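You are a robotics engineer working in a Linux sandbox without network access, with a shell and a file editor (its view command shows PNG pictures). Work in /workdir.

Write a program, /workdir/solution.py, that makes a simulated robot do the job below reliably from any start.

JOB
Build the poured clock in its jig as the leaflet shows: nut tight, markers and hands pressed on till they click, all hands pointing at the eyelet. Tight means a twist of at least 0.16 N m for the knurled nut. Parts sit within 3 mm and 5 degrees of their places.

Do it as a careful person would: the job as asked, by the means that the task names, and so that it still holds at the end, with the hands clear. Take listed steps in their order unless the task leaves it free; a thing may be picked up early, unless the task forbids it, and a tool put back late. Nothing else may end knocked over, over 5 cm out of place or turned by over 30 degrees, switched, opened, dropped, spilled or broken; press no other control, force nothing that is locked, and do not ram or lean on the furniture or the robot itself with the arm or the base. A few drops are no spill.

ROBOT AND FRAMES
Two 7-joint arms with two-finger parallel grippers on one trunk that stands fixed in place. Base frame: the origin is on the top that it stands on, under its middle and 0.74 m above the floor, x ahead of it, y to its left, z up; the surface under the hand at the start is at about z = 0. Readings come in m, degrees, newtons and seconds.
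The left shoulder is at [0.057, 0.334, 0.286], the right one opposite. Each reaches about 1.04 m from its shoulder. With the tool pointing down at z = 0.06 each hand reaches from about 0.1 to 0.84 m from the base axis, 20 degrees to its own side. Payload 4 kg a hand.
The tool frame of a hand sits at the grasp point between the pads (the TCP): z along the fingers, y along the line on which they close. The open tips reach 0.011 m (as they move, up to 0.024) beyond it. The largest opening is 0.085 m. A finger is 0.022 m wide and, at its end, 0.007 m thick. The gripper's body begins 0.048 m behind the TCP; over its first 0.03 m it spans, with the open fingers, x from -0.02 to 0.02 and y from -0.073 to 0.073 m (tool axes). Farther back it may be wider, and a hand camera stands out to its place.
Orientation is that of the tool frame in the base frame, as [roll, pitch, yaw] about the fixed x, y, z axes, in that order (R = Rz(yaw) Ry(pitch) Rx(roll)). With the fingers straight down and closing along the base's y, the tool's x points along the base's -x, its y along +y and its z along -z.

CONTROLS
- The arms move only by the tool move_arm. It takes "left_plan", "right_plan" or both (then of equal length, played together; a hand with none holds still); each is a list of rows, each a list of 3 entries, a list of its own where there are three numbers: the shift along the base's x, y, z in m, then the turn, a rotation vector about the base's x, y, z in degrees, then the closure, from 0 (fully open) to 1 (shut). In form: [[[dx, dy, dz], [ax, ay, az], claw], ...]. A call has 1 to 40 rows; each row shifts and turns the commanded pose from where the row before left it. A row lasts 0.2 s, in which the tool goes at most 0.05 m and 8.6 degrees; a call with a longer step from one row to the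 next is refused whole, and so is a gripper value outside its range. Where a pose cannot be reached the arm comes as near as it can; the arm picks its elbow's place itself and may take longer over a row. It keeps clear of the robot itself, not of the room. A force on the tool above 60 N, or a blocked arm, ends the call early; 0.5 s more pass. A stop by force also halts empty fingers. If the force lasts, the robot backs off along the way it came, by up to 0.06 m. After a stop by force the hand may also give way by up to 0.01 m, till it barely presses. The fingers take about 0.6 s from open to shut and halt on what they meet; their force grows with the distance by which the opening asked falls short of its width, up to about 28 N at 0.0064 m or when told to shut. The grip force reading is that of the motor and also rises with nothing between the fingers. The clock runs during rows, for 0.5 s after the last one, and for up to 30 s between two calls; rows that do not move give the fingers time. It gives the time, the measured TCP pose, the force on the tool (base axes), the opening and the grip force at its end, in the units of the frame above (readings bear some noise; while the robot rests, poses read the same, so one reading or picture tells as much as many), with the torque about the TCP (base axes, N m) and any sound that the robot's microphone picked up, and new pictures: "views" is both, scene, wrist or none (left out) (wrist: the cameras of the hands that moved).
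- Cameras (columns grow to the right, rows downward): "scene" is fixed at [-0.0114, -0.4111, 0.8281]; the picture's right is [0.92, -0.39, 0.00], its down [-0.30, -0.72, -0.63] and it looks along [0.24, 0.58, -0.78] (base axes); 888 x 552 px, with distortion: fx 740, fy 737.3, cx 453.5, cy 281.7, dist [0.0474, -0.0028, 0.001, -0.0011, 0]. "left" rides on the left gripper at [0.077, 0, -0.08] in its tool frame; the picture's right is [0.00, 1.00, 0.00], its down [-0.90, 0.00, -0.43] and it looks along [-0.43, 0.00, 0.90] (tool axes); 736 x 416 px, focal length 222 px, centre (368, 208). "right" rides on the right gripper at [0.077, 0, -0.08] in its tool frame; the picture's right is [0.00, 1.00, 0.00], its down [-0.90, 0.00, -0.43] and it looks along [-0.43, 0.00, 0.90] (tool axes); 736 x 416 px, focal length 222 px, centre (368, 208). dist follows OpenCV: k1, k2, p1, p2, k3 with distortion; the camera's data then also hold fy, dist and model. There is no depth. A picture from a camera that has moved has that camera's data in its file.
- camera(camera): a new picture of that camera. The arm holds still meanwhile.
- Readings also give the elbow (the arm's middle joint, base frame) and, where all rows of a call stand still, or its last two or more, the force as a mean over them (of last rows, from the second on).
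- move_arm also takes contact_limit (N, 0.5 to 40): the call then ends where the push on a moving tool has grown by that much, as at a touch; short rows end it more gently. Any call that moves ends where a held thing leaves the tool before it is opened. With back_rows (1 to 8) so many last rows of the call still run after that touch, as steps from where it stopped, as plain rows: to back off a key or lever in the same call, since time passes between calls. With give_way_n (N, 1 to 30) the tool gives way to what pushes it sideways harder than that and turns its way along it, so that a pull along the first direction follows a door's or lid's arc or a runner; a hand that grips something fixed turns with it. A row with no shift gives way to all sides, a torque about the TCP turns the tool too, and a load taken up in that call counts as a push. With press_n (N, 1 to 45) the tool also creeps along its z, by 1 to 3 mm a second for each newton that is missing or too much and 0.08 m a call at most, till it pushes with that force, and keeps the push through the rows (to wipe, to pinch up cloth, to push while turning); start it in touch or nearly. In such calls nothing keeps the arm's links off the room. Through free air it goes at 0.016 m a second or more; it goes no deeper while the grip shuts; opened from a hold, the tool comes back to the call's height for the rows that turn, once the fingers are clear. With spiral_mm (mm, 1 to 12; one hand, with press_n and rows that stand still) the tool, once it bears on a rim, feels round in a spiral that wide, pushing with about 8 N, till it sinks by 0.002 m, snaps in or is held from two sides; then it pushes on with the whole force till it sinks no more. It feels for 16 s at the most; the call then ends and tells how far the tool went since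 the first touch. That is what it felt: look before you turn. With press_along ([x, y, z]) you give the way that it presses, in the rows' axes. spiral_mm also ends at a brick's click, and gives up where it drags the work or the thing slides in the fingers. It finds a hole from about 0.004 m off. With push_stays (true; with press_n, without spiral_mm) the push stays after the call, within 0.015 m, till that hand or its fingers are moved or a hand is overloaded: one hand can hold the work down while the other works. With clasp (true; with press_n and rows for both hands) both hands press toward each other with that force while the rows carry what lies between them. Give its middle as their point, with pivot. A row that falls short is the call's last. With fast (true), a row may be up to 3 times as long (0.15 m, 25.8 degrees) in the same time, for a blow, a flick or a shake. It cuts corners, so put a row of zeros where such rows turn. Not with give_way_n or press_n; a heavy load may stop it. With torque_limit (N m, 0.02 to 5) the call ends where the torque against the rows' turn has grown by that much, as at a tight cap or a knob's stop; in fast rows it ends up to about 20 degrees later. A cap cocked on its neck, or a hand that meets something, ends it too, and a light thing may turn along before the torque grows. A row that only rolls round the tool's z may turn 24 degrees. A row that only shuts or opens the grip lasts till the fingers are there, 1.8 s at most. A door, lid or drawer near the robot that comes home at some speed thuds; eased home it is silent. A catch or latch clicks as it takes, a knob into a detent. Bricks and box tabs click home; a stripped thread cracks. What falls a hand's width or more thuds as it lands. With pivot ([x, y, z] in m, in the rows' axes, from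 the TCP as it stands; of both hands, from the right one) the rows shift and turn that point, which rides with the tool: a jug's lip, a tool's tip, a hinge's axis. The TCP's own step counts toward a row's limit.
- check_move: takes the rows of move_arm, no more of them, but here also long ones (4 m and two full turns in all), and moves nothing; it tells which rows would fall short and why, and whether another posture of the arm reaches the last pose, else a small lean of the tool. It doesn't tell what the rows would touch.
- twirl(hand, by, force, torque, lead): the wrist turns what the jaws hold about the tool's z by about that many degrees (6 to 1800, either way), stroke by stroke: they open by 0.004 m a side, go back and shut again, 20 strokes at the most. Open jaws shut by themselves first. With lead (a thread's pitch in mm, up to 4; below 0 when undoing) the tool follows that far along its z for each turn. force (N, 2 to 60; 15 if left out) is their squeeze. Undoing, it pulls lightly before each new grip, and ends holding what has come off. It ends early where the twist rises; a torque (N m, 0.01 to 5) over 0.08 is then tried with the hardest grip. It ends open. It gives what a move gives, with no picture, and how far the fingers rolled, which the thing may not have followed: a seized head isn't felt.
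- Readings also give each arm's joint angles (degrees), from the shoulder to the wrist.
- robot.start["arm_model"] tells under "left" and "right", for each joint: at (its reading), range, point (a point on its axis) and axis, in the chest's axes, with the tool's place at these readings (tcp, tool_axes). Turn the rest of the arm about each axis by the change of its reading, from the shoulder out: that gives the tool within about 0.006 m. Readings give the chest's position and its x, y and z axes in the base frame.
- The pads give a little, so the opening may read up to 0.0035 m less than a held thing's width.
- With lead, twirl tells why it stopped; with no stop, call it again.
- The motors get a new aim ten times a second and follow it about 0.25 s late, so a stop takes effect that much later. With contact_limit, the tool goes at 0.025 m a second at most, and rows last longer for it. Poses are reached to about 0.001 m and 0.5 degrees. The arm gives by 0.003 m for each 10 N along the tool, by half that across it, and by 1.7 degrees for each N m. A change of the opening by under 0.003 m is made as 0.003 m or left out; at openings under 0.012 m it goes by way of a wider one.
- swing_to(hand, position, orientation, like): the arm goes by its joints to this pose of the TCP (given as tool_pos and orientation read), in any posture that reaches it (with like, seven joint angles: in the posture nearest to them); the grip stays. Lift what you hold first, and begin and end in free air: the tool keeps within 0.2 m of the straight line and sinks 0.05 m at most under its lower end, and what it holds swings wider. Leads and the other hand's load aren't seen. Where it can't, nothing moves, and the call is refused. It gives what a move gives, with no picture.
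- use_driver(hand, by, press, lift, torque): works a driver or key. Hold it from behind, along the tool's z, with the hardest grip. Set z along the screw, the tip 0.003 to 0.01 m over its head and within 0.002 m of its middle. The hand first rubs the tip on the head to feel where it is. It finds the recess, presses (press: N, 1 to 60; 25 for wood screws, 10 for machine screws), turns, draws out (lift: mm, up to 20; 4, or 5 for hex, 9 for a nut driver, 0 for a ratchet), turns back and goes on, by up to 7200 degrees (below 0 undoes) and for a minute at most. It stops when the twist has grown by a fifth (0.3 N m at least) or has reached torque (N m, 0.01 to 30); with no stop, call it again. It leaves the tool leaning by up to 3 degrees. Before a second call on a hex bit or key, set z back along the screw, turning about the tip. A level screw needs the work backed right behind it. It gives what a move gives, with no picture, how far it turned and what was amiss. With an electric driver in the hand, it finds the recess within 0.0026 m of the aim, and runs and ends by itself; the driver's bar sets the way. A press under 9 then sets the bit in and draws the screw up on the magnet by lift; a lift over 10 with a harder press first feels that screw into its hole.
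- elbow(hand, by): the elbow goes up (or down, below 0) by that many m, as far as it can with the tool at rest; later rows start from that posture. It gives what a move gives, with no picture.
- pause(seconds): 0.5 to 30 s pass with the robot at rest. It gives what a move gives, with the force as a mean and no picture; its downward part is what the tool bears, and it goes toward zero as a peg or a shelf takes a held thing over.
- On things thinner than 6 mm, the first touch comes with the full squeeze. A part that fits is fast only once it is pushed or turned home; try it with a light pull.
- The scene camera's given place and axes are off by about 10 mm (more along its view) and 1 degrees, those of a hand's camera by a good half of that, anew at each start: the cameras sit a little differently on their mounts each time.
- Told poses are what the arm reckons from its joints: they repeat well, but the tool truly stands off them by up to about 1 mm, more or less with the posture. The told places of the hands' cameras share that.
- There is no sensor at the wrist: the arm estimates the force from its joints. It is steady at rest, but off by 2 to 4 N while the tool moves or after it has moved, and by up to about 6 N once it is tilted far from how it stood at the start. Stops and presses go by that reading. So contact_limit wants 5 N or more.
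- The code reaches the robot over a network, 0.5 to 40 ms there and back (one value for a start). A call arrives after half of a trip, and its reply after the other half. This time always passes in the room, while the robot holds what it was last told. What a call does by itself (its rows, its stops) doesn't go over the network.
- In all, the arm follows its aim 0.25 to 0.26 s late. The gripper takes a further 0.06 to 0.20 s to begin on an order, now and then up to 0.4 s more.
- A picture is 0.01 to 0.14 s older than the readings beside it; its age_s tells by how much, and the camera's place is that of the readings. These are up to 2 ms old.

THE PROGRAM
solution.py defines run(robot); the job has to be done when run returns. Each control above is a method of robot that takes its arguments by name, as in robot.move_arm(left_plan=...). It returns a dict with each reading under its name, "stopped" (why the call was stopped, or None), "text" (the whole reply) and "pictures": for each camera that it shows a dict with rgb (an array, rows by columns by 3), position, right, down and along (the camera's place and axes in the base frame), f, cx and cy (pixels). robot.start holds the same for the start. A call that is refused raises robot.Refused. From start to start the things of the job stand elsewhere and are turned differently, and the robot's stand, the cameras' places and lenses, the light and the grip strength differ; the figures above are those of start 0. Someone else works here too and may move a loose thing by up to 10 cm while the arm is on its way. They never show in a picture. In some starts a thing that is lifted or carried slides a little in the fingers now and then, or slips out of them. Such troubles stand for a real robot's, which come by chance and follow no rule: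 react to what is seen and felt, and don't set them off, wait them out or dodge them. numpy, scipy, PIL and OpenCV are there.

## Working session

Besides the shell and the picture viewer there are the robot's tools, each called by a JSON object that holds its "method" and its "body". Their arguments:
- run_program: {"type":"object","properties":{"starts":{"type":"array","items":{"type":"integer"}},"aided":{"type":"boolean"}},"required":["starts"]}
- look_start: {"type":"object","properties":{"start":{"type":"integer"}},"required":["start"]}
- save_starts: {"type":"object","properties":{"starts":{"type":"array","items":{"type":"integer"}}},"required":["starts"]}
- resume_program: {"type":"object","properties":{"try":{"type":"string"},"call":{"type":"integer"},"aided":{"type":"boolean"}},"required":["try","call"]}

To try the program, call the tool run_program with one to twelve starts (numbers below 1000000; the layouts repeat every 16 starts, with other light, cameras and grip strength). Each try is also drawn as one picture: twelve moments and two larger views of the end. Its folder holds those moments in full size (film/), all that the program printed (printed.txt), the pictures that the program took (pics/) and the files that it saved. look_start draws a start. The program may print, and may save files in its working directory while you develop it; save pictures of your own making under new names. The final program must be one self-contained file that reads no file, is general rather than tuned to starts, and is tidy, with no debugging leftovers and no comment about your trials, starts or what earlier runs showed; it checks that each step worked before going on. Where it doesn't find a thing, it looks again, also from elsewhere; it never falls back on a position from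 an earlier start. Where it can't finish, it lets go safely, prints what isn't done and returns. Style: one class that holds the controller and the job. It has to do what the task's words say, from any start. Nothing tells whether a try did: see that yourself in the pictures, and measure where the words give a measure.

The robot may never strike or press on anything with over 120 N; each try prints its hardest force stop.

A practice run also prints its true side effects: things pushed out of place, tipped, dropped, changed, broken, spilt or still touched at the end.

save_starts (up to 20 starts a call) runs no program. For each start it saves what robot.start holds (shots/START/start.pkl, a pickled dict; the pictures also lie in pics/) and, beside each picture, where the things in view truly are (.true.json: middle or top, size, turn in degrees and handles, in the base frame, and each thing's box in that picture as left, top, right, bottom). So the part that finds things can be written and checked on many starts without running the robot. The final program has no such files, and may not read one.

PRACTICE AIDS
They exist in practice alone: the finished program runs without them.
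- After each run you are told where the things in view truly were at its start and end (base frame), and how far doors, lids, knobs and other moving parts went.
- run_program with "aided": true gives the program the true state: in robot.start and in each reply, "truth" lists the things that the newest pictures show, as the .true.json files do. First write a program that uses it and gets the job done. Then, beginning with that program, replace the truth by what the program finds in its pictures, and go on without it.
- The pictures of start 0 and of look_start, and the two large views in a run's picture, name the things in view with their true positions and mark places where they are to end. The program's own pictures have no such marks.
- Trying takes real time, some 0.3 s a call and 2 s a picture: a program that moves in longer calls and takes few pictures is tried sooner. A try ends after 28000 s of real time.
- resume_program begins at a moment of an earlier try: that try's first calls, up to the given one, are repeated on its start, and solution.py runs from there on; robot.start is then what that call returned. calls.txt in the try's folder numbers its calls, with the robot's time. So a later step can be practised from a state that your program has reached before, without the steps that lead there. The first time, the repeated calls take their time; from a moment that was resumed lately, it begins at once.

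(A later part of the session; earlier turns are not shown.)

```bash
cd /workdir && cat src/a_head.py src/e_grasps.py
```

```text
"""Builds the poured clock in its jig. Lengths are in mm and angles in degrees throughout."""
from contextlib import suppress
from functools import lru_cache
from types import SimpleNamespace

import cv2
import numpy as np
from scipy import ndimage
from scipy.optimize import differential_evolution, least_squares
from scipy.spatial.transform import Rotation

HANDS = ("left", "right")
SIDE = {"left": 1, "right": -1}
OTHER = {"left": "right", "right": "left"}
UP = np.array([0.0, 0.0, 1.0])
FULL_OPENING = 85.0
CAMERA = np.array([77.0, 0.0, -80.0])
TRAVEL_Z = 135.0
BENCH_LOW, BENCH_HIGH, BENCH_CELL = np.array([-60.0, -620.0]), np.array([660.0, 560.0]), 2.0
LOW_CLUTTER, TALL_CLUTTER = 18.0, 46.0
LEAFLET_SLOPE = 0.58
SURE, CERTAIN = 0.3, 0.4


# ---------------------------------------------------------------- geometry

def rot(axis, angle):
    cos, sin = np.cos(np.radians(angle)), np.sin(np.radians(angle))
    return np.array({"x": [[1, 0, 0], [0, cos, -sin], [0, sin, cos]], "y": [[cos, 0, sin], [0, 1, 0], [-sin, 0, cos]],
                     "z": [[cos, -sin, 0], [sin, cos, 0], [0, 0, 1]]}[axis])


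def frame(position, axes=np.eye(3)):
    pose = np.eye(4)
    pose[:3, :3], pose[:3, 3] = axes, position
    return pose


def shifted(pose, by):
    return frame(pose[:3, 3] + by, pose[:3, :3])


def at_height(pose, z):
    return shifted(pose, UP * (z - pose[2, 3]))


def turned(pose, angle):
    return frame(pose[:3, 3], rot("z", angle) @ pose[:3, :3])


def backed(pose, by):
    return shifted(pose, -by * pose[:3, 2])


def askew(pose, angle=11.0):
    return pose[2, 2] < np.cos(np.radians(angle))


def apply(pose, points):
    return np.asarray(points, float) @ pose[:3, :3].T + pose[:3, 3]


def unit(vectors):
    return vectors / (np.linalg.norm(vectors, axis=-1, keepdims=True) + 1e-12)


def wrap(angle, period=360.0):
    return (angle + period / 2) % period - period / 2


def bearing(vector):
    return np.degrees(np.arctan2(vector[1], vector[0]))


def toward(angle):
    return np.array([np.cos(np.radians(angle)), np.sin(np.radians(angle)), 0.0])


def apart(a, b):
    """Distance between two places, seen from above."""
    return float(np.hypot(a[0] - b[0], a[1] - b[1]))


def tool_axes(heading, lean=0.0):
    """Fingers down, the camera looking along the heading; a lean points the fingers that way too."""
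    return rot("z", heading) @ rot("y", -lean) @ np.diag([-1.0, 1.0, -1.0])


def fingertip(opening):
    """How far the tips reach beyond the TCP."""
    return 10.8 + 0.955 * (np.sqrt(57.12 ** 2 - (opening / 2 - 4.9) ** 2) - 43.0)


def grip_pose(point, heading, width, lean=0.0, inset=11.0):
    """The tool pose whose pads end level with the point; their far edge lies inset beyond it."""
    axes = tool_axes(heading, lean)
    return frame(point + inset * toward(heading) - axes @ [-11, 0, fingertip(width)], axes)


def arm_from(model, chest):
    """The arm as a shoulder, an elbow and a wrist, from the robot's own description."""
    points, axes = np.array(model["point"]) * 1000, np.array(model["axis"])

    def span(first, last, along):
        return abs((last - first) @ axes[along])

    chain, signs = np.eye(3), []
    for name, axis, angle in zip("zyzyzyz", axes, model["at"]):
        signs.append(np.sign(chain[:, "xyz".index(name)] @ axis))
        chain = chain @ rot(name, signs[-1] * angle)
    return SimpleNamespace(shoulder=chest + [*points[0, :2], points[1, 2]], upper=span(points[1], points[3], 2),
                           fore=span(points[3], points[5], 4),
                           hand=span(points[5], np.array(model["tcp"]) * 1000, 6), signs=np.array(signs),
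                           flange=chain.T @ np.array(model["tool_axes"]).T, limits=np.array(model["range"]))


def wrist_of(arm, pose):
    """Where the wrist lies from the shoulder."""
    return pose[:3, 3] - arm.hand * pose[:3, 2] - arm.shoulder


def within_reach(arm, pose, nearest=0.0):
    """The pose, shifted level till the wrist is neither nearer the shoulder than that nor stretched out."""
    wrist = wrist_of(arm, pose)
    radius = np.hypot(*wrist[:2])
    farthest = np.sqrt(max(0, (0.97 * (arm.upper + arm.fore)) ** 2 - wrist[2] ** 2))
    return shifted(pose, unit(wrist * [1, 1, 0]) * (min(max(radius, nearest), farthest) - radius))


def postures(arm, pose):
    """The joint angles that reach a pose, each with a cost that grows near limits and singularities."""
    reach = wrist_of(arm, pose)
    distance = np.linalg.norm(reach)
    bend = (distance ** 2 - arm.upper ** 2 - arm.fore ** 2) / (2 * arm.upper * arm.fore)
    if not np.cos(np.radians(arm.limits[3, 1] - 2)) < bend < np.cos(np.radians(26)):
        return []
    elbow = np.degrees(np.arccos(bend))
    opening = np.degrees(np.arctan2(arm.fore * np.sin(np.radians(elbow)), arm.upper + arm.fore * bend))
    upright = rot("z", bearing(reach)) @ rot("y", np.degrees(np.arccos(reach[2] / distance)) - opening)
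    swivels = np.repeat([0, 25, -25, 50, -50], 2)
    upper = Rotation.from_rotvec(np.outer(swivels, unit(reach)), degrees=True).as_matrix() @ upright
    wrist = (upper @ rot("y", elbow)).transpose(0, 2, 1) @ pose[:3, :3] @ arm.flange.T
    first, second = (np.degrees([np.arctan2(m[:, 1, 2], m[:, 0, 2]), np.arccos(np.clip(m[:, 2, 2], -1, 1)),
                                 np.arctan2(m[:, 2, 1], -m[:, 2, 0])]).T for m in (upper, wrist))
    second[1::2] = second[1::2] * [1, -1, 1] + [180, 0, 180]
    joints = wrap(arm.signs * np.c_[first, np.full(len(first), elbow), second])
    margins = np.minimum(joints - arm.limits[:, 0], arm.limits[:, 1] - joints)
    costs = (2 * (np.maximum(0, 1 - margins / [40, 20, 40, 8, 50, 20, 70]) ** 2).sum(1) + (swivels / 60) ** 2
             + 2 * np.maximum(0, 1 - abs(joints[:, 5]) / 30) + (joints[:, 4] / 150) ** 2 + max(0, 45 - elbow) / 8)
    return [(costs[i], joints[i]) for i in np.argsort(costs) if margins[i].min() > 2]


def heading_of(pose):
    return bearing(pose[:3, 1]) - 90


def roll_pitch_yaw(pose):
    yaw = bearing(pose[:3, 0])
    rest = rot("z", -yaw) @ pose[:3, :3]
    return [float(angle) for angle in (bearing(rest[1, 1:] * [1, -1]), bearing(rest[::2, 0] * [1, -1]), yaw)]


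def blend(start, goal, share):
    turn = Rotation.from_matrix(goal[:3, :3] @ start[:3, :3].T).as_rotvec()
    return frame(start[:3, 3] + share * (goal[:3, 3] - start[:3, 3]),
                 Rotation.from_rotvec(share * turn).as_matrix() @ start[:3, :3])


def between(start, goal, step, spin=None, least=1):
    """Evenly spaced poses after start up to goal; spin says how far to turn about the vertical."""
    if spin is None:
        spin = wrap(heading_of(goal) - heading_of(start))
    unspun = turned(goal, -spin)
    tilt = np.degrees(Rotation.from_matrix(unspun[:3, :3] @ start[:3, :3].T).magnitude())
    distance = np.linalg.norm(goal[:3, 3] - start[:3, 3])
    count = int(np.ceil(max(least, distance / step - 1e-6, np.hypot(spin, tilt) / 8 - 1e-6)))
    return [turned(blend(start, unspun, n / count), spin * n / count) for n in range(1, count + 1)]


# ---------------------------------------------------------------- ways to take hold

def grips_for(thing, rack_heading):
    """Each way to take a thing: its use (mount, pinch up to mount, pass on, only move), a cost, a pose and a width."""
    part, pose = thing.part, thing.pose
    if part.kind == "marker":
        return standing_marker_grips(thing) if abs(pose[2, 2]) > 0.9 else toppled_marker_grips(thing)
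    if askew(pose):
        return askew_grips(thing)
    racked = abs(pose[2, 3] - part.rests[0]) < 1.5
    if part.repeat:
        headings = bearing(pose[:3, 0]) + np.arange(0, 360, min(part.repeat, 180))
    else:
        headings = rack_heading + np.arange(0, 360, 180 if racked else 20)
    point = apply(pose, UP * (part.tips if racked else max(part.tips, 0.3)))
    grips = [("mount", 0, grip_pose(point, heading, part.width), part.width) for heading in headings]
    if part.kind == "hand":
        length, blade = part.solids[1].corners.max(0) * [1, 2]
        grips += [("move", 4 + along / 50, grip_pose(apply(pose, [along, 0, 0.5]), heading, blade), blade)
                  for along in np.arange(part.width / 2 + 12, length - 2 * blade, 8) for heading in headings]
    if part.top > 4:
        return grips
    # Upright fingers ride over a thin part that lies flat; the corners of leaning ones catch it.
    return grips * int(racked) + [("pinch", 3.5 * racked, grip_pose(pose[:3, 3], heading, part.width, lean, 0), part.width)
                                  for heading in range(0, 360, 20) for lean in (-38, -46)]


def askew_grips(thing):
    """A part that lies askew is taken by its sides, best at a slant from which it can be set down upright."""
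    part, grips = thing.part, []
    for heading in range(0, 360, part.repeat or 180):
        for lean in range(-180, 180, 15):
            for along, depth in ((0, 6), (0, 0), (-0.3, 3), (0.3, 3)):
                point = UP * part.top / 2 + along * part.width * toward(heading)
                pose = thing.pose @ backed(frame(point, tool_axes(heading, lean)), fingertip(part.width) - depth)
                cost = max(0, lean - 30, -50 - lean) / 15 + abs(along) - depth / 20 + 2 * (1 + pose[2, 2])
                grips += [("move", cost, pose, part.width)] if pose[2, 2] < -0.35 else []
    return grips


def standing_marker_grips(thing):
    part, upright = thing.part, thing.pose[2, 2] > 0
    use, height, width = ("mount", part.tips, part.width) if upright else ("pass", 5.2, part.peg)
    point, low = apply(thing.pose, UP * height), place_of(thing) - UP * (4 if upright else 2.5)
    grips = []
    for heading in range(0, 360, 15):
        grips += [(use, abs(inset - 11) / 10, grip_pose(point, heading, width, 0, inset), width) for inset in (11, 5, 17)]
        grips += [("move", 4 - lean / 30, grip_pose(low, heading, part.width, lean, inset), part.width)
                  for lean, inset in ((-20, 7), (-35, 3))]
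    return grips


def toppled_marker_grips(thing):
    """A toppled marker lies on its head's side, or is propped on its peg. It is taken by peg, sides or ends."""
    part, along, middle = thing.part, bearing(thing.pose[:3, 2]), place_of(thing)
    propped, stances = thing.pose[2, 2] > 0.3, ((0, 11), (0, 4), (0, 18), (-25, 4))
    grips = [("mount", 1, thing.pose @ grip_pose(UP * part.tips, 0, part.width, 0, 6), part.width)] if propped else []
    for roll in (0, -8, 8):
        rolled = frame(middle, rot("z", along) @ rot("x", roll) @ rot("z", -along)) @ frame(-middle)
        low, cost = (2.3 if roll else 4) * UP, abs(roll) / 8
        ways = [(middle, along + turn, part.width) for turn in (0, 180)]
        if not propped:
            grips.append(("pass", cost, rolled @ grip_pose(apply(thing.pose, UP * 4.2) - low, along, part.peg, 0, 0), part.peg))
            ways += [(apply(thing.pose, UP * part.top / 2), along + turn, part.top) for turn in (90, 270)]
        grips += [("move", 4 + cost - lean / 30 + abs(inset - 11) / 20,
                   rolled @ grip_pose(point - low, heading, width, lean, inset), width)
                  for point, heading, width in ways for lean, inset in stances]
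    return grips


def likeness(first, second):
    """How much two options are bound to fail together: the same hand, with its wrist and camera at like places."""
    wrists, cameras = (np.linalg.norm(apply(first.pose, point) - apply(second.pose, point))
                       for point in (-300 * UP, CAMERA))
    return (first.hand == second.hand) * (np.exp(-wrists / 60) + 2 * np.exp(-cameras / 40))


def cradle(angle, flips, squeeze):
    """Both hands' poses in the face's frame, their open fingers' edges against its rim from either side."""
    reach = 11 + np.sqrt((FACE.width / 2) ** 2 - (CRADLE_OPENING / 2) ** 2) - squeeze
    return {hand: grip_pose(SIDE[hand] * reach * toward(angle) - 8 * UP, angle + flip, CRADLE_OPENING)
            for hand, flip in zip(HANDS, flips)}


def on_the_table(part, pose):
    """The pose with the part's middle over the origin and its lowest point on the table."""
    lowest = min(apply(pose, corners_of(body))[:, 2].min() for body in part.solids)
    return shifted(pose, -np.r_[apply(pose, part.middle)[:2], lowest])


def stances_for(load):
    """How a held part may be set down, each way with a cost: a marker as it lay, the rest as upright as can be."""
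    if load.part.kind == "marker":
        return [(0, on_the_table(load.part, load.rest))]
    return [(abs(tilt) / 6, on_the_table(load.part, nudge(np.r_[0, 0, 0, tilt * load.grip[1, :3]])))
            for tilt in range(-105, 106, 15)]
```

```bash
cd /workdir && sed -n 1,380p src/f_robot.py
```

```text
# ---------------------------------------------------------------- the robot and its job

CRADLE_OPENING = 50.0
TRIES = 10
STROKE = 150.0
NUT_TWIST = 0.185  # N m
STIFFNESS = 2.1  # of an arm along its tool, in N per mm
PARKING = {"left": (330, 480, 260), "right": (380, -480, 260)}
SURVEY = {  # the camera's place, then the tool's heading and lean
    "left": [(330, 340, 250, 45, 0), (330, 90, 250, 15, 0), (300, -50, 220, 90, 20), (300, 130, 250, 100, -20),
             (260, 0, 250, 170, 0), (400, 130, 220, 180, -15), (330, 230, 250, 180, 15), (300, 60, 230, 235, 0),
             (350, 340, 250, 250, 0)],
    "right": [(330, -270, 250, -40, 0), (330, -20, 250, -15, 0), (300, -50, 220, -90, 20), (320, -320, 250, -100, 0),
              (330, -400, 250, -180, 0), (400, -130, 220, -180, -15), (240, -190, 260, -170, 15),
              (240, 40, 250, -180, 0), (300, -100, 240, -235, -20), (320, -370, 250, -250, 0)]}
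KIT = [(FACE, 1), (MOVEMENT, 1), (NUT, 1), (RUBBER, 1), (STEEL, 1), (HOUR_HAND, 1), (MINUTE_HAND, 1), (SECOND_HAND, 1),
       (LARGE, 4), (SMALL, 8)]


class ClockBuilder:
    """Finds the kit with the hands' cameras and builds the clock. A mishap raises RuntimeError and is tried again."""

    def __init__(self, robot):
        self.robot = robot
        self.state = robot.start
        self.mishaps = (RuntimeError, ValueError, robot.Refused)
        chest = np.array(robot.start["chest position"]) * 1000
        self.arms = {hand: arm_from(robot.start["arm_model"][hand], chest) for hand in HANDS}
        self.cameras = {hand: SimpleNamespace(mount=np.eye(4), offset=np.zeros(3), grey=np.full(3, 128.0))
                        for hand in HANDS}
        self.aim = {hand: self.pose(hand) for hand in HANDS}
        self.opening = {hand: FULL_OPENING for hand in HANDS}
        self.load = {hand: None for hand in HANDS}
        self.clicked = False
        self.loose, self.built, self.lost, self.failed = [], [], [], []
        self.jig = self.anchor = self.clock = self.clutter = self.leaflet = self.rack_heading = None

    # ------------------------------------------------------------ moving

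    def pose(self, hand):
        """The measured tool pose, in the frame that both arms share."""
        position = np.array(self.state[hand + "_tool_pos"]) * 1000 - self.cameras[hand].offset
        return frame(position, Rotation.from_euler("xyz", self.state[hand + "_orientation"], degrees=True).as_matrix())

    def width(self, hand):
        return self.state[hand + "_grip_width"] * 1000

    def plans(self, paths):
        return {hand + "_plan": [[((b[:3, 3] - a[:3, 3]) / 1000).tolist(),
                                  Rotation.from_matrix(b[:3, :3] @ a[:3, :3].T).as_rotvec(degrees=True).tolist(),
                                  1 - self.opening[hand] / FULL_OPENING]
                                 for a, b in zip([self.aim[hand]] + poses, poses)] for hand, poses in paths.items()}

    def follow(self, paths, **options):
        """Takes the hands through their poses, a row each; tells whether they got to the end."""
        for first in range(0, max(map(len, paths.values())), 40):
            pieces = {hand: poses[first:first + 40] for hand, poses in paths.items()}
            self.state = self.robot.move_arm(**self.plans(pieces), **options)
            self.clicked |= any(line.startswith("heard") and "snap" in line for line in self.state["text"].split("\n"))
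            halted = self.state["stopped"] or any(np.linalg.norm((self.pose(hand) - piece[-1])[:3, 3]) > 25
                                                  for hand, piece in pieces.items())
            for hand, piece in pieces.items():
                self.aim[hand] = self.pose(hand) if halted or "press_n" in options else piece[-1]
            if halted:
                return False
        return True

    def move(self, hand, goal, step=20.0, **options):
        return self.follow({hand: between(self.aim[hand], goal, step)}, **options)

    def set_grip(self, hand, opening):
        self.opening[hand] = opening
        self.follow({hand: [self.aim[hand]]})

    def reachable(self, paths):
        sparse = {hand: poses[::-int(np.ceil(len(poses) / 40))][::-1] for hand, poses in paths.items()}
        return "fall short" not in self.robot.check_move(**self.plans(sparse))["text"]

    def spins(self, hand, goal):
        """Both ways to turn to the goal's heading, first the one that leaves the wrist most room."""
        arm, start = self.arms[hand], self.aim[hand]
        first, last = (bearing(wrist_of(arm, pose)) for pose in (start, goal))
        short = wrap(heading_of(goal) - heading_of(start))
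        roll = self.state[hand + "_joint angles"][6] * arm.signs[6] + wrap(last - first)
        return sorted((short, short - np.copysign(360, short)), key=lambda spin: abs(roll - spin) + 0.3 * abs(spin))

    def route(self, hand, goal, spin):
        """Up, across and down to the goal, keeping the wrist out of the dead zone round the shoulder."""
        arm, start = self.arms[hand], self.aim[hand]
        if apart(start[:3, 3], goal[:3, 3]) < 12 and abs(spin) < 20:
            return between(start, goal, 30, spin) + [goal]
        first, last = (within_reach(arm, at_height(pose, max(pose[2, 3], TRAVEL_Z))) for pose in (start, goal))
        nearest = min(np.hypot(*wrist_of(arm, pose)[:2]) for pose in (first, last))
        path = between(start, first, 40, least=0)
        for pose in between(first, last, 36, spin):
            path += between((path or [start])[-1], within_reach(arm, pose, nearest), 48, least=0)
        return path + between(last, goal, 30, least=0) + [goal]

    def low_route(self, hand, goal, spin):
        """A way that keeps the load just clear of what stands on the bench, bowed round what is tall."""
        arm, start, load = self.arms[hand], self.aim[hand], self.load[hand]
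        points = np.vstack([hand_points(round(load.width))] + [apply(load.grip, body.rims[:, :3]) for body in load.part.solids])
        floor = np.maximum(ndimage.maximum_filter(self.room(clutter=TALL_CLUTTER)[..., 0], 15), 10) + 12
        nearest = min(np.hypot(*wrist_of(arm, pose)[:2]) for pose in (start, goal))
        straight = [start] + between(start, goal, 20, spin)
        aside = np.outer(np.sin(np.linspace(0, np.pi, len(straight))), np.cross(UP, goal[:3, 3] - start[:3, 3]))
        ways = []
        for bow in (0, -0.15, 0.15, -0.3, 0.3):
            poses = [within_reach(arm, shifted(pose, bow * by), nearest) for pose, by in zip(straight, aside)]
            levels = ndimage.maximum_filter1d([pose[2, 3] + max(look_up(floor, places) - places[:, 2])
                                               for pose in poses for places in [apply(pose, points)]], 3)
            ways.append((levels.mean() + 15 * abs(bow), list(map(at_height, poses, levels))))
        path = []
        for pose in min(ways, key=lambda way: way[0])[1] + [goal]:
            path += between((path or [start])[-1], pose, 28, least=0)
        return path + [goal]

    def travel(self, hand, goal, beyond=None):
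        """Goes to a pose in free air if a way there, and on to the pose beyond, is in reach. Loads are kept low."""
        low = self.load[hand] and max(self.aim[hand][2, 2], goal[2, 2]) < -0.8
        for spin in self.spins(hand, goal):
            for route in (self.low_route, self.route) if low else (self.route,):
                path = route(hand, goal, spin)
                if self.reachable({hand: path + ([] if beyond is None else between(goal, beyond, 30))}):
                    arrived = self.follow({hand: path})
                    self.arrive(hand)
                    return arrived
        return False

    def swing(self, hand, goal):
        """Goes to a pose by the joints, for when the present posture has no way there."""
        start, high = (within_reach(self.arms[hand], at_height(pose, max(pose[2, 3], 220)), 300)
                       for pose in (self.aim[hand], goal))
        self.move(hand, start, 40)
        for _, joints in postures(self.arms[hand], high)[:3]:
            try:
                self.state = self.robot.swing_to(
                    hand=hand, position=((high[:3, 3] + self.cameras[hand].offset) / 1000).tolist(), like=joints.tolist(),
                    orientation=roll_pitch_yaw(high))
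            except self.robot.Refused:
                continue
            self.aim[hand] = self.pose(hand)
            return True
        return False

    def arrive(self, hand):
        """After a move in free air: trims the aim toward where the tool is, and checks the hand's load."""
        gap = self.pose(hand)[:3, 3] - self.aim[hand][:3, 3]
        self.aim[hand] = self.pose(hand) if np.linalg.norm(gap) > 3 else blend(self.aim[hand], self.pose(hand), 0.4)
        if self.load[hand] and not self.holds(hand):
            raise RuntimeError(f"the {self.load[hand].part.name} left the fingers")
        if self.state["stopped"]:
            raise RuntimeError(f"the {hand} arm was stopped on its way")

    def grips(self, hand, width, tolerance):
        """Whether the fingers have halted on something about that wide."""
        return max(0.4 * width, width - tolerance) < self.width(hand) < width + tolerance

    def holds(self, hand):
        return self.grips(hand, self.load[hand].width, 2.8)

    def option(self, hand, pose, lift, opening, room=None, cost=0.0, **facts):
        """A pose to work at, the pose to come from, and a cost for posture, crowding and the way there."""
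        hover = shifted(pose, lift * UP) if self.load[hand] else backed(pose, lift)
        found = postures(self.arms[hand], pose)
        cost += found[0][0] if found else np.inf
        cost += max(0, 155 - np.hypot(*wrist_of(self.arms[OTHER[hand]], pose)[:2])) / 5
        if found and room is not None:
            cost += crowding(room, pose, opening)
        cost += abs(wrap(heading_of(pose) - heading_of(self.aim[hand]))) / 300 + self.parked(hand)
        return SimpleNamespace(hand=hand, pose=pose, hover=hover, opening=opening, cost=cost, **facts)

    def go_over_best(self, options, alone=True):
        """Brings a hand over the cheapest option that it can work, and returns that option."""
        cheapest = min((option.cost for option in options), default=np.inf)
        options, order = [option for option in options if option.cost < cheapest + 8], []
        while options and len(order) < 12:
            best = min(options, key=lambda option: option.cost + sum(likeness(option, tried) for tried in order))
            order.append(best)
            options = [option for option in options if option is not best]
        for by_joints in (False, True):
            for option in order[:3] if by_joints else order:
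                if alone:
                    self.park(OTHER[option.hand])
                if not self.load[option.hand]:
                    self.opening[option.hand] = option.opening
                if (not by_joints or self.swing(option.hand, option.hover)) \
                        and self.travel(option.hand, option.hover, option.pose):
                    return option
        raise RuntimeError("a place is out of reach")

    def parked(self, hand):
        return apart(self.aim[hand][:3, 3], PARKING[hand]) < 20

    def park(self, hand):
        if not self.parked(hand):
            self.go_over_best([self.option(hand, frame(PARKING[hand], tool_axes(heading)), 0, FULL_OPENING)
                               for heading in range(0, 360, 30)], alone=False)

    def feel_down(self, hand, goal, limit=6.0):
        """Goes down to just past the goal, or till it meets that force; tells how far short it ends."""
        self.move(hand, shifted(goal, -limit / 3 * UP), 2.5, contact_limit=limit)
        return float(self.pose(hand)[2, 3] - goal[2, 3])

    def back_off(self, hand, by=60.0):
        start = self.aim[hand]
        self.follow({hand: between(start, backed(start, 10), 5) + between(backed(start, 10), backed(start, by), 25)})
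        self.arrive(hand)

    # ------------------------------------------------------------ looking

    def look(self, hand):
        picture = self.robot.camera(camera=hand)["pictures"][hand]
        camera = self.cameras[hand]
        return view_from(picture, camera, shifted(self.pose(hand), camera.offset), self.width(hand))

    def survey(self, hand):
        """Pictures of the hand's side of the bench from all round."""
        self.park(OTHER[hand])
        self.opening[hand] = FULL_OPENING
        views = []
        for *place, heading, lean in SURVEY[hand]:
            pose = frame(place, tool_axes(heading, lean)) @ frame(-CAMERA)
            if self.travel(hand, pose) or (self.swing(hand, pose) and self.travel(hand, pose)):
                views.append(self.look(hand))
        return views

    def look_round(self, place, hands=HANDS, height=140.0):
        """Pictures of a place from up to four sides, by the hand that has it easiest."""
        room = self.room() if self.jig else None

        def options(hand, heading):
            poses = [(backed(frame(place * [1, 1, 0], tool_axes(heading + turn, lean)), height), abs(turn) / 50 - lean / 15)
                     for turn in (0, -20, 20) for lean in (0, -18, -35)]
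            return [self.option(hand, pose, 0, FULL_OPENING, room, cost) for pose, cost in poses
                    if room is None or not blocks_sight(room, pose, place)]

        sides = {hand: [options(hand, bearing(self.arms[hand].shoulder - place) + turn) for turn in (-120, -40, 40, 120)]
                 for hand in hands}
        hand = min(hands, key=lambda hand: sum(min([8] + [option.cost for option in side]) for side in sides[hand]))
        roll = self.state[hand + "_joint angles"][6] * self.arms[hand].signs[6]
        views = []
        for side in sides[hand][::1 if roll > 0 else -1]:
            with suppress(RuntimeError):
                self.go_over_best(side)
                views.append(self.look(hand))
        return views

    def calibrate(self, hand, views):
        """Measures a hand's camera from its views, keeping what is known of the arm's offset."""
        offset = self.cameras[hand].offset
        self.cameras[hand] = measure_camera(views)
        self.cameras[hand].offset = offset
        for view in views:
            corrected(view, self.cameras[hand])

    def take_bearings(self):
        """Measures both cameras, ties both arms to the jig and finds the kit."""
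        views, jig = [], None
        for hand in ("right", "left"):
            seen = self.survey(hand)
            if jig is None:
                self.calibrate(hand, seen)
                sightings = search(seen, JIG, [0], BENCH_LOW, BENCH_HIGH, [], 1)
                if not sightings:
                    raise RuntimeError("the jig was not found")
                jig = sightings[0]
            close = self.look_round(place_of(jig), [hand], 150)
            self.calibrate(hand, seen + close)
            found = identify(close, JIG, [jig.pose, shifted(jig.pose, 2 * UP)], loose=(3, 3, 3, 0.01, 0.01, 5))
            if hand == "right":
                ways = [at_height(turned(found.pose, turn), 0) for turn in (0, 180)]
                jig.pose = max(ways, key=lambda pose: share_of(close, "plain", apply(pose, [[EYELET, 0, 56]])))
            # The arms know their height over the top that they stand on, so an error in height is the camera's.
            error, camera = place_of(found) - place_of(jig), self.cameras[hand]
            camera.offset += error * [1, 1, 0]
            camera.mount = shifted(camera.mount, error[2] * close[0].tool[:3, 2] @ close[0].told[:3, :3])
            self.aim[hand] = shifted(self.aim[hand], -error * [1, 1, 0])
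            views += [corrected(view, camera) for view in seen + close]
        self.jig, self.anchor, self.clock = jig, jig, jig.pose
        self.built = [SimpleNamespace(part=JIG_BULK, pose=jig.pose), SimpleNamespace(part=ROBOT_BULK, pose=np.eye(4))]
        spots = np.vstack([camera.spots for camera in self.cameras.values()])
        tall = spots[(spots[:, 2] > 60) & (spots[:, 0] > place_of(jig)[0] + 100)]
        self.leaflet = np.median(tall[:, 0] - LEAFLET_SLOPE * tall[:, 2]) if len(tall) else BENCH_HIGH[0]
        self.take_stock(views)

    def take_stock(self, views):
        """Finds the loose parts, and maps what else stands on the bench."""
        self.loose = []
        for part, count in KIT:
            self.loose += search(views, part, part.rests, BENCH_LOW, (self.leaflet - 10, BENCH_HIGH[1]),
                                 self.built + self.loose, count)
        self.clutter = footprints(views) & (ndimage.maximum_filter(heights_of(
            [thing for thing in self.loose if thing.part.kind in ("marker", "movement")]), 3) == 0)
        self.built += [SimpleNamespace(part=FACE_STAND, pose=at_height(thing.pose, 0))
                       for thing in self.loose if thing.part is FACE]
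        racked = [place_of(thing) for thing in self.loose if thing.part.kind == "washer"]
        self.rack_heading = bearing(racked[0] - racked[1]) + 90 if len(racked) > 1 else 0.0

    def room(self, thing=None, ahead=False, clutter=LOW_CLUTTER):
        """How high things stand round a loose thing; ahead counts the face as already in the jig."""
        others = [other for other in self.loose + self.built if other is not thing]
        if ahead:
            others.append(SimpleNamespace(part=FACE, pose=at_height(self.clock, FACE.seat)))
        heights = heights_of(others)
        if thing is None or on_the_table(thing.part, thing.pose)[2, 3] > thing.pose[2, 3] - 4:
            heights = np.maximum(heights, clutter * self.clutter)
        ahead_of_leaflet = BENCH_LOW[0] + BENCH_CELL * np.arange(len(heights)) - self.leaflet + 15
        return with_margins(np.maximum(heights, ahead_of_leaflet[:, None] / LEAFLET_SLOPE).astype(np.float32))

    def seek(self, part, near=None):
        """Looks for a part that is not where it was: round its last place, then over the whole bench."""
        known, seen = self.loose + self.built, []
        levels = {0.0, *part.rests}
        if part is not FACE:
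            levels |= {JIG_BASE, TRAY_TOP, *FACE.rests,
                       *(thing.pose[2, 3] + FACE.top for thing in known if thing.part is FACE)}
        far_end = np.array([self.leaflet - 10, BENCH_HIGH[1]])

        def trust(thing):
            return thing.quality - 0.06 * sum(apart(backed(pose, -24)[:3, 3], place_of(thing)) < 15 for pose in self.failed)

        def sightings(views, low, high, count):
            found = search(views, part, sorted(levels), low, high, known, count) if views else []
            if views and not any(trust(thing) > CERTAIN for thing in found):
                found += rummage(views, part, low, high, known)
            return sorted(found, key=trust, reverse=True)

        def close_look(place):
            seen.extend(sightings(self.look_round(place), np.maximum(place[:2] - 130, BENCH_LOW),
                                  np.minimum(place[:2] + 130, far_end), 2))
            return any(trust(thing) > CERTAIN for thing in seen)

        if near is None or not close_look(near):
            hints = sightings(self.survey("left") + self.survey("right"), BENCH_LOW, far_end, 3)
            if not any(close_look(place_of(hint)) for hint in hints[:4]):
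                seen += hints
        if not seen:
            raise RuntimeError(f"a {part.name} was not found")
        found = max(seen, key=trust)
        self.loose.append(settled(found) if part.kind in ("washer", "hand") else found)
        return self.loose[-1]

    def forget(self, thing):
        self.loose = [other for other in self.loose if other is not thing]

    def confirm(self, thing, view):
        """The thing as a close view shows it, or None if it is not there as believed."""
        seen = identify([view], thing.part, [thing.pose], 7.5)
        if not as_expected(seen) or apart(place_of(seen), place_of(thing)) > 4:
            return None
        if thing.part.kind == "marker":
            views, levels = [view] + thing.views[:2], thing.part.rests if thing.views else [0.0]
            rival = identify(views, thing.part, resting_poses(thing.part, levels, place_of(seen)))
            differs = rival.pose[:3, 2] @ seen.pose[:3, 2] < 0.8 or abs(rival.pose[2, 3] - seen.pose[2, 3]) > 4
            if differs and rival.gain > refine(views, thing.part, seen.pose).gain + 3:
                return None
        return seen

    def load_seen(self, hand, view):
        """The held part as the hand's camera shows it; it takes clear edges to believe that it slid far."""
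        tool, load = self.pose(hand), self.load[hand]
        slides = np.arange(-8, 8.1, 0.5)
        turns = np.arange(-12, 13, 2) if load.part.kind == "hand" else [0]
        _, pose = max((best_shift([view], load.part, turned(tool @ load.grip, turn), np.outer(slides, tool[:3, 0]),
                                  1.2 * np.minimum(slides ** 2, 9)) for turn in turns), key=lambda item: item[0])
        return refine([view], load.part, pose, (0.7, 0.1, 0.01, 0.01, 0.01, 3), tool[:3, :3])

    # ------------------------------------------------------------ handling

    def grasps(self, thing, able=HANDS, ahead=False):
        """Every way for either hand to take a thing. It costs more if it went wrong before, or if it leaves the
        thing in a hand that is not able to mount it."""
        room, slack = self.room(thing, ahead), 20 if thing.part is MOVEMENT else 8

        def extra(hand, use, pose):
            detour = use != "move" and (OTHER[hand] if use == "pass" else hand) not in able
            return 3 * detour + sum(4 * np.exp(-apart(backed(failed, -24)[:3, 3], backed(pose, -24)[:3, 3]) / 10)
```

```bash
cd /workdir && sed -n 381,760p src/f_robot.py
```

```text
                                    * (failed[:3, 1] @ pose[:3, 1]) ** 8 for failed in self.failed)

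        return [self.option(hand, pose, 60, max(width, thing.part.width) + slack, room, cost + extra(hand, use, pose),
                            use=use, width=width)
                for use, cost, pose, width in grips_for(thing, self.rack_heading) for hand in HANDS]

    def pick(self, thing, able=HANDS):
        """Takes hold of a thing after a close look at it, and lifts it; returns the grasp."""
        doubted = None
        for _ in range(4):
            grasp = self.go_over_best(self.grasps(thing, able))
            seen = self.confirm(thing, self.look(grasp.hand))
            if seen or doubted and apart(place_of(doubted), place_of(thing)) < 4:
                break
            self.forget(thing)
            doubted, thing = thing, self.seek(thing.part, place_of(thing))
        else:
            raise RuntimeError(f"a {thing.part.name} is not where it was seen")
        hand, part, seen = grasp.hand, thing.part, seen or thing
        goal = seen.pose @ np.linalg.inv(thing.pose) @ grasp.pose
        thing.pose = seen.pose
        self.forget(thing)
        self.failed.append(goal)
        self.lost.append((part, place_of(thing)))
        free = self.move(hand, backed(goal, 22), 5, contact_limit=10) and self.move(hand, goal, 4, contact_limit=6)
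        if np.linalg.norm(self.pose(hand)[:3, 3] - goal[:3, 3]) > (4 if free else 2.5):
            raise RuntimeError(f"the fingers did not get down beside the {part.name}")
        if grasp.use == "pinch":
            self.move(hand, shifted(self.aim[hand], -2.5 * UP))
        elif not free:
            self.move(hand, backed(self.aim[hand], 0.6))
        grip = np.linalg.inv(self.pose(hand)) @ seen.pose
        grip[1, 3] -= apply(grip, UP * 7.5 if part.kind == "marker" else np.zeros(3))[1]
        self.set_grip(hand, part.width - 4 if part is RUBBER or grasp.use == "pinch" else 0)
        if not self.grips(hand, grasp.width, 2.5):
            self.set_grip(hand, grasp.opening)
            raise RuntimeError(f"the fingers missed the {part.name}")
        self.failed.pop()
        self.lost.pop()
        self.load[hand] = SimpleNamespace(part=part, grip=grip, width=self.width(hand), rest=thing.pose)
        self.move(hand, shifted(self.aim[hand], 15 * UP), 5)
        self.arrive(hand)
        return grasp

    def release(self, hand):
        """Lets go and backs off; returns the part where it was left."""
        load = self.load[hand]
        left = SimpleNamespace(part=load.part, pose=self.pose(hand) @ load.grip, views=[])
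        self.load[hand] = None
        self.set_grip(hand, load.width + 9)
        self.back_off(hand)
        return left

    def set_down(self, hand):
        """Puts the load on a free spot of the table that is easy to reach; returns it as a loose thing."""
        load, room = self.load[hand], self.room(ahead=True)
        free = ndimage.distance_transform_edt(room[..., 0] < 5) * BENCH_CELL
        needed = 20 + max(np.linalg.norm(body.corners, axis=1).max() for body in load.part.solids)

        def bother(spot):
            return (sum(max(0, abs(apart(spot, self.arms[arm].shoulder) - 470) - 160) for arm in HANDS) / 15
                    + apart(spot, self.aim[hand][:3, 3]) / 200 - min(look_up(free, spot), needed + 25) / 12)

        spots = grid_over((120, -500), (self.leaflet - 70, 400), 20).reshape(-1, 3)
        spots = sorted(spots[look_up(free, spots) > needed], key=bother)[:8]
        rests = [(cost + bother(spot), frame(spot, rot("z", turn)) @ stance)
                 for cost, stance in stances_for(load) for spot in spots for turn in range(0, 360, 30)]
        choice = self.go_over_best([self.option(hand, pose, 25, load.width + 9, room, cost, rest=rest)
                                    for cost, rest in rests
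                                    for pose in [rest @ np.linalg.inv(load.grip)] if pose[2, 2] < -0.35])
        self.move(hand, shifted(choice.pose, 8 * UP))
        self.move(hand, shifted(choice.pose, -3 * UP), 2, contact_limit=5)
        thing = self.release(hand)
        rights_itself = load.part.kind != "marker" and not askew(choice.rest, 50)
        thing.pose = frame(choice.rest[:3, 3] * [1, 1, 0], rot("z", heading_of(choice.rest))) if rights_itself else choice.rest
        self.loose.append(thing)
        return thing

    def hand_over(self, giver):
        """The other hand takes the marker, held by its peg, by the head; returns that hand."""
        taker, load = OTHER[giver], self.load[giver]
        heading, meeting = -90 * SIDE[taker], np.array([400, self.clock[1, 3] + 140, 200])
        taking = frame(meeting, tool_axes(heading, 90) @ rot("z", 180)) @ frame(UP * -fingertip(load.part.width))
        grip = frame(UP * (fingertip(load.part.width) + load.part.tips), rot("x", 180))
        givings = [taking @ grip @ frame(np.zeros(3), rot("z", turn)) @ np.linalg.inv(load.grip)
                   for turn in range(0, 360, 2)]
        giving = max(givings, key=lambda pose: pose[2, 0] - pose[2, 2])
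        self.go_over_best([self.option(giver, giving, 0, 0)])
        self.go_over_best([self.option(taker, taking, 50, 34)], alone=False)
        taking = self.pose(giver) @ np.linalg.inv(giving) @ taking
        self.move(taker, backed(taking, 15))
        if not self.move(taker, taking, 3, contact_limit=6):
            self.move(taker, backed(self.aim[taker], 2))
        self.set_grip(taker, 0)
        if not self.grips(taker, load.part.width, 2.5):
            self.set_grip(taker, 34)
            raise RuntimeError(f"the {taker} hand missed the {load.part.name}")
        self.load[taker] = SimpleNamespace(part=load.part, grip=grip, width=self.width(taker), rest=np.eye(4))
        self.release(giver)
        return taker

    def fetch(self, part, place=np.zeros(3)):
        """Returns the hand that holds such a part, gripped fit for mounting it at that place of the clock."""
        point = apply(self.clock, place + UP * (part.seat + part.tips))
        costs = {hand: min(self.option(hand, grip_pose(point, heading, part.width), 0, 0).cost
                           for heading in range(0, 360, 30)) for hand in HANDS}
        able = [hand for hand in HANDS if costs[hand] < min(costs.values()) + 5]
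        for _ in range(5):
            things = [thing for thing in self.loose if thing.part is part] or [self.seek(part)]
            grasp = self.pick(min(things, key=lambda thing: apart(place_of(thing), self.clock[:3, 3])), able)
            hand = self.hand_over(grasp.hand) if grasp.use == "pass" else grasp.hand
            if grasp.use != "move" and hand in able:
                return hand
            self.set_down(hand)
        raise RuntimeError(f"no good grip on a {part.name}")

    def free_hands(self):
        """Backs both hands off, sets down what they hold and notes what they lost."""
        for hand in HANDS:
            if self.load[hand] and not self.holds(hand):
                self.lost.append((self.load[hand].part, self.pose(hand)[:3, 3]))
                self.load[hand] = None
            if not self.load[hand] and self.opening[hand] < self.width(hand) - 1:
                self.set_grip(hand, self.width(hand) + 8)
            self.aim[hand] = self.pose(hand)
            if not self.parked(hand):
                self.back_off(hand, 50)
        for hand in HANDS:
            if self.load[hand]:
                self.set_down(hand)

    def attempt(self, step, *arguments):
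        """Does a step; after a mishap it frees the hands, finds what was lost and begins the step again."""
        for tries in range(TRIES):
            try:
                if tries:
                    self.free_hands()
                while self.lost:
                    self.seek(*self.lost[0])
                    self.lost.pop(0)
                return step(*arguments)
            except self.mishaps as mishap:
                if tries == TRIES - 1:
                    raise
                print(f"Trying again: {mishap}.")

    # ------------------------------------------------------------ the job

    def line_up(self, hand, place, turns, above):
        """Carries the load over its seat and lines it up from one look at both; returns the tool's pose there."""
        load = self.load[hand]
        seats = [self.clock @ frame(place + UP * load.part.seat, rot("z", turn)) for turn in turns]
        room = self.room()
        choice = self.go_over_best([self.option(hand, seat @ np.linalg.inv(load.grip), above - load.part.seat,
                                                load.width + 9, room, seat=seat) for seat in seats])
        view = self.look(hand)
        held, anchor = self.load_seen(hand, view), refine([view], self.anchor.part, self.anchor.pose)
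        load.grip = np.linalg.inv(self.pose(hand)) @ held.pose
        return anchor.pose @ np.linalg.inv(self.anchor.pose) @ choice.seat @ np.linalg.inv(load.grip)

    def slip_on(self, hand, goal, first, slack):
        """Lowers the load from the first height to within slack of the goal. Where it catches, it slides in a spiral
        and then tries places round about. Returns the goal as it was found."""
        self.move(hand, shifted(goal, first * UP), 15)
        self.clicked = False
        for number, offset in enumerate([(0, 0), (0, 0), *circle(1.0, count=6), *circle(2.0, count=8)]):
            trial = shifted(goal, np.r_[offset, 0])
            if number == 1:
                self.follow({hand: [self.aim[hand]] * 3}, press_n=8, spiral_mm=3, press_along=[0, 0, -1])
                trial = at_height(self.aim[hand], goal[2, 3])
            elif number:
                self.move(hand, shifted(self.aim[hand], 3 * UP))
                self.move(hand, at_height(trial, self.aim[hand][2, 3]))
            short = self.feel_down(hand, trial)
            if not self.holds(hand):
                break
            if short < slack:
                return trial
        raise RuntimeError(f"the {self.load[hand].part.name} does not go on")

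    def feel_top(self, hand, part, pose):
        """Sets the fingertips on a part that should lie at the pose; tells how much higher it is, and the tool's pose."""
        top = grip_pose(apply(pose, UP * part.top), heading_of(self.aim[hand]), part.straddle)
        self.move(hand, backed(top, 12))
        self.set_grip(hand, part.straddle)
        return self.feel_down(hand, top), top

    def leave_seated(self, hand):
        """Lets the load go and checks that it lies at its seat: by a look, and by touch if that leaves a doubt."""
        left = self.release(hand)
        seat = frame(self.clock[:3, 3] + UP * left.part.landing, left.pose[:3, :3])
        seen = identify([self.look(hand)], left.part, [seat], 2.5)
        if seen.fit < 0.6 or apart(place_of(seen), seat[:3, 3]) > 3:
            high, _ = self.feel_top(hand, left.part, seat)
            self.back_off(hand)
            if not -1.3 < high < 2.5:
                self.loose.append(left)
                raise RuntimeError(f"the {left.part.name} does not sit right")
        self.built.append(SimpleNamespace(part=left.part, pose=seat))

    def clear_round_jig(self):
        """Moves away the markers that would be hard to take once the face is in the jig."""
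        def hindered(thing):
            now, then = (min(grasp.cost for grasp in self.grasps(thing, HANDS, ahead)) for ahead in (False, True))
            return then > max(4, now + 1)

        for marker in [thing for thing in self.loose if thing.part.kind == "marker" and hindered(thing)]:
            self.set_down(self.pick(marker).hand)

    def mount_movement(self):
        hand = self.fetch(MOVEMENT)
        self.slip_on(hand, self.line_up(hand, np.zeros(3), range(0, 360, 90), 70), 10, 4.5)
        self.leave_seated(hand)

    def mount_washer(self, part):
        hand = self.fetch(part)
        self.slip_on(hand, self.line_up(hand, np.zeros(3), range(0, 360, 30), 95), 86 - part.seat, part.landing - part.seat + 3 - min(0, part.tips))
        self.leave_seated(hand)

    def carry_face(self, hold, poses, **options):
        return self.follow({hand: [pose @ hold[hand] for pose in poses] for hand in HANDS}, **options)

    def reach_round_face(self, face, seat):
        """Brings both hands over the face's rim in a way that also lets them set it on its seat."""
        room, ways = self.room(face), []
        for angle in range(0, 360, 10):
            for flips in ((0, 0), (180, 180), (180, 0)):
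                options = [self.option(hand, pose @ hold, 60, CRADLE_OPENING, room) for pose in (face.pose, seat)
                           for hand, hold in cradle(angle, flips, -4).items()]
                across = abs(wrap(bearing(options[0].pose[:3, 3] - options[1].pose[:3, 3]) - 90)) / 60
                ways.append((sum(option.cost for option in options) + across ** 2, angle, flips, options[:2]))
        above = [at_height(pose, 100) for pose in (face.pose, seat)]
        carry = [face.pose, *between(*above, 30), seat]
        for cost, angle, flips, options in sorted(ways, key=lambda way: way[0])[:12]:
            if cost == np.inf:
                break
            with suppress(RuntimeError):
                self.go_over_best(options[:1])
                self.go_over_best(options[1:], alone=False)
                if self.reachable({hand: [pose @ hold for pose in carry]
                                   for hand, hold in cradle(angle, flips, 0).items()}):
                    return angle, flips
        raise RuntimeError("the face is out of reach")

    def mount_face(self):
        face = next((thing for thing in self.loose if thing.part is FACE), None) or self.seek(FACE)
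        seat = at_height(self.clock, FACE.seat)
        way = self.reach_round_face(face, seat)
        seen = identify([self.look(hand) for hand in HANDS], FACE, [face.pose])
        if seen.quality < SURE:
            self.forget(face)
            self.seek(FACE, place_of(face))
            raise RuntimeError("the face was not where it had been")
        loose, tight = cradle(*way, -4), cradle(*way, 6)
        self.carry_face(loose, between(at_height(seen.pose, seen.pose[2, 3] + 60), seen.pose, 12))
        for squeeze in (0, 2, 4, 6):
            self.carry_face(cradle(*way, squeeze), [seen.pose])
        lifted, over = at_height(seen.pose, 100), at_height(seat, 100)
        self.carry_face(tight, between(seen.pose, lifted, 7) + between(lifted, over, 18, least=8)
                        + between(over, at_height(over, 88), 6))
        over = at_height(over, 88)
        self.forget(face)
        if apart(*(self.pose(hand)[:3, 3] for hand in HANDS)) < apart(*(hold[:3, 3] for hold in tight.values())) + 5:
            self.seek(FACE, seat[:3, 3])
            raise RuntimeError("the face left the hands")
        held = refine([self.look(hand) for hand in HANDS], FACE, over, (3, 3, 2, 1.5, 1.5, 5), wide=(8, 5))
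        correction = np.linalg.inv(held.pose if held.quality > SURE else over) @ over
        correction = frame(correction[:3, 3], rot("z", bearing(correction[:3, 0])))
        self.carry_face(tight, [pose @ correction for pose in [over] * 2 + between(over, at_height(seat, 52), 4)])
        self.carry_face(tight, [pose @ correction for pose in between(at_height(seat, 52), at_height(seat, 43), 2)],
                        contact_limit=6)
        self.carry_face(loose, [seat @ correction] * 2 + between(seat, at_height(seat, 110), 15))
        placed = identify([self.look(hand) for hand in HANDS], FACE, [seat], loose=(3, 3, 3, 2, 2, 5))
        if placed.quality < SURE or abs(placed.pose[2, 3] - FACE.seat) > 2 or askew(placed.pose, 2):
            self.loose.append(placed)
            raise RuntimeError("the face does not sit right")
        self.anchor = refine(placed.views, FACE, seat)
        self.clock = at_height(self.anchor.pose, 0)
        self.built.append(self.anchor)

    def roll(self, hand, angle, step, **options):
        """Turns the tool about its own axis, clockwise if above 0; tells whether it got to the end."""
        start, count = self.aim[hand], int(np.ceil(max(1, abs(angle) / step)))
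        return self.follow({hand: [turned(start, -angle * n / count) for n in range(1, count + 1)]}, **options)

    def tighten_nut(self):
        """Screws the nut down, stroke by stroke, till it holds the twist; then feels its height."""
        seat = self.clock[:3, 3] + NUT.seat * UP
        easiest = {hand: bearing(self.arms[hand].shoulder - seat) for hand in HANDS}
        choice = self.go_over_best([self.option(hand, grip_pose(seat + 2 * UP, easiest[hand] + STROKE / 2, NUT.width), 45,
                                                NUT.width + 9) for hand in HANDS])
        hand, grip = choice.hand, choice.pose
        self.move(hand, grip, 6, contact_limit=8)
        total = twist = 0.0
        while twist < NUT_TWIST:
            self.set_grip(hand, 0)
            if not self.grips(hand, NUT.width, 2.5) or total > 11 * 360:
                raise RuntimeError("the nut does not get tight")
            if total < 360:
                self.move(hand, backed(self.aim[hand], -1))
            if not self.roll(hand, STROKE, 12, torque_limit=NUT_TWIST + 0.06):
                self.roll(hand, 8, 2)
            went = (heading_of(grip) - heading_of(self.aim[hand]) + 30) % 360 - 30
            # The arm's friction misleads the torque reading, but not what falls away as the fingers open.
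            twist = self.state[hand + "_wrist_torque"][2]
            self.set_grip(hand, NUT.width + 9)
            twist -= self.state[hand + "_wrist_torque"][2]
            total += max(went, 20)
            self.move(hand, frame(grip[:3, 3], self.aim[hand][:3, :3]))
            self.roll(hand, -30 * round(went / 30), 24)
        high, _ = self.feel_top(hand, NUT, frame(seat))
        self.back_off(hand)
        if high > 1.8:
            raise RuntimeError("the nut binds before it is down")
        self.built[-1].pose = frame(seat)

    def push(self, hand, pose, force):
        """Pushes with that force on what the tool touches at the pose, then eases off."""
        self.move(hand, backed(pose, -force / STIFFNESS), 1.5)
        self.move(hand, self.pose(hand), 3)

    def press_home(self, hand, goal):
        """Pushes the load on till it clicks; if it slides in the fingers first, the fingertips press on its top."""
        part, seat = self.load[hand].part, goal @ self.load[hand].grip
        self.push(hand, goal, 18)
        placed = self.release(hand)
        if not self.clicked:
            _, top = self.feel_top(hand, part, seat)
            for force in (22, 32):
                if not self.clicked:
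                    self.push(hand, top, force)
            self.back_off(hand)
        if not self.clicked:
            self.loose.append(placed)
            raise RuntimeError(f"the {part.name} does not click")
        self.built.append(placed)

    def mount_marker(self, hour):
        hand = self.fetch(SMALL if hour % 3 else LARGE, HOURS[hour])
        goal = self.line_up(hand, HOURS[hour], range(0, 360, 20), 72)
        self.press_home(hand, self.slip_on(hand, goal, 8, 3.8))

    def mount_hand(self, part):
        hand = self.fetch(part)
        goal = self.line_up(hand, np.zeros(3), [0], 95)
        self.press_home(hand, self.slip_on(hand, goal, 86 - part.seat, 3.5))

    def steps(self):
        return ([("finding the kit", self.take_bearings), ("clearing round the jig", self.clear_round_jig),
                 ("movement", self.mount_movement), ("rubber washer", self.mount_washer, RUBBER),
                 ("face", self.mount_face), ("steel washer", self.mount_washer, STEEL),
                 ("nut", self.mount_washer, NUT), ("tightening the nut", self.tighten_nut)]
                + [(f"marker {hour or 12}", self.mount_marker, hour)
                   for hour in sorted(range(12), key=lambda hour: hour % 3 > 0)]
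                + [(part.name, self.mount_hand, part) for part in (HOUR_HAND, MINUTE_HAND, SECOND_HAND)])

    def run(self):
        steps = self.steps()
        try:
            while steps:
                self.attempt(*steps[0][1:])
                steps.pop(0)
            print("The clock is built.")
        except self.mishaps as mishap:
            print(f"Gave up: {mishap}. Not done: {', '.join(step[0] for step in steps)}.")
            with suppress(*self.mishaps):
                self.free_hands()
        for hand in HANDS:
            with suppress(*self.mishaps):
                self.park(hand)
```

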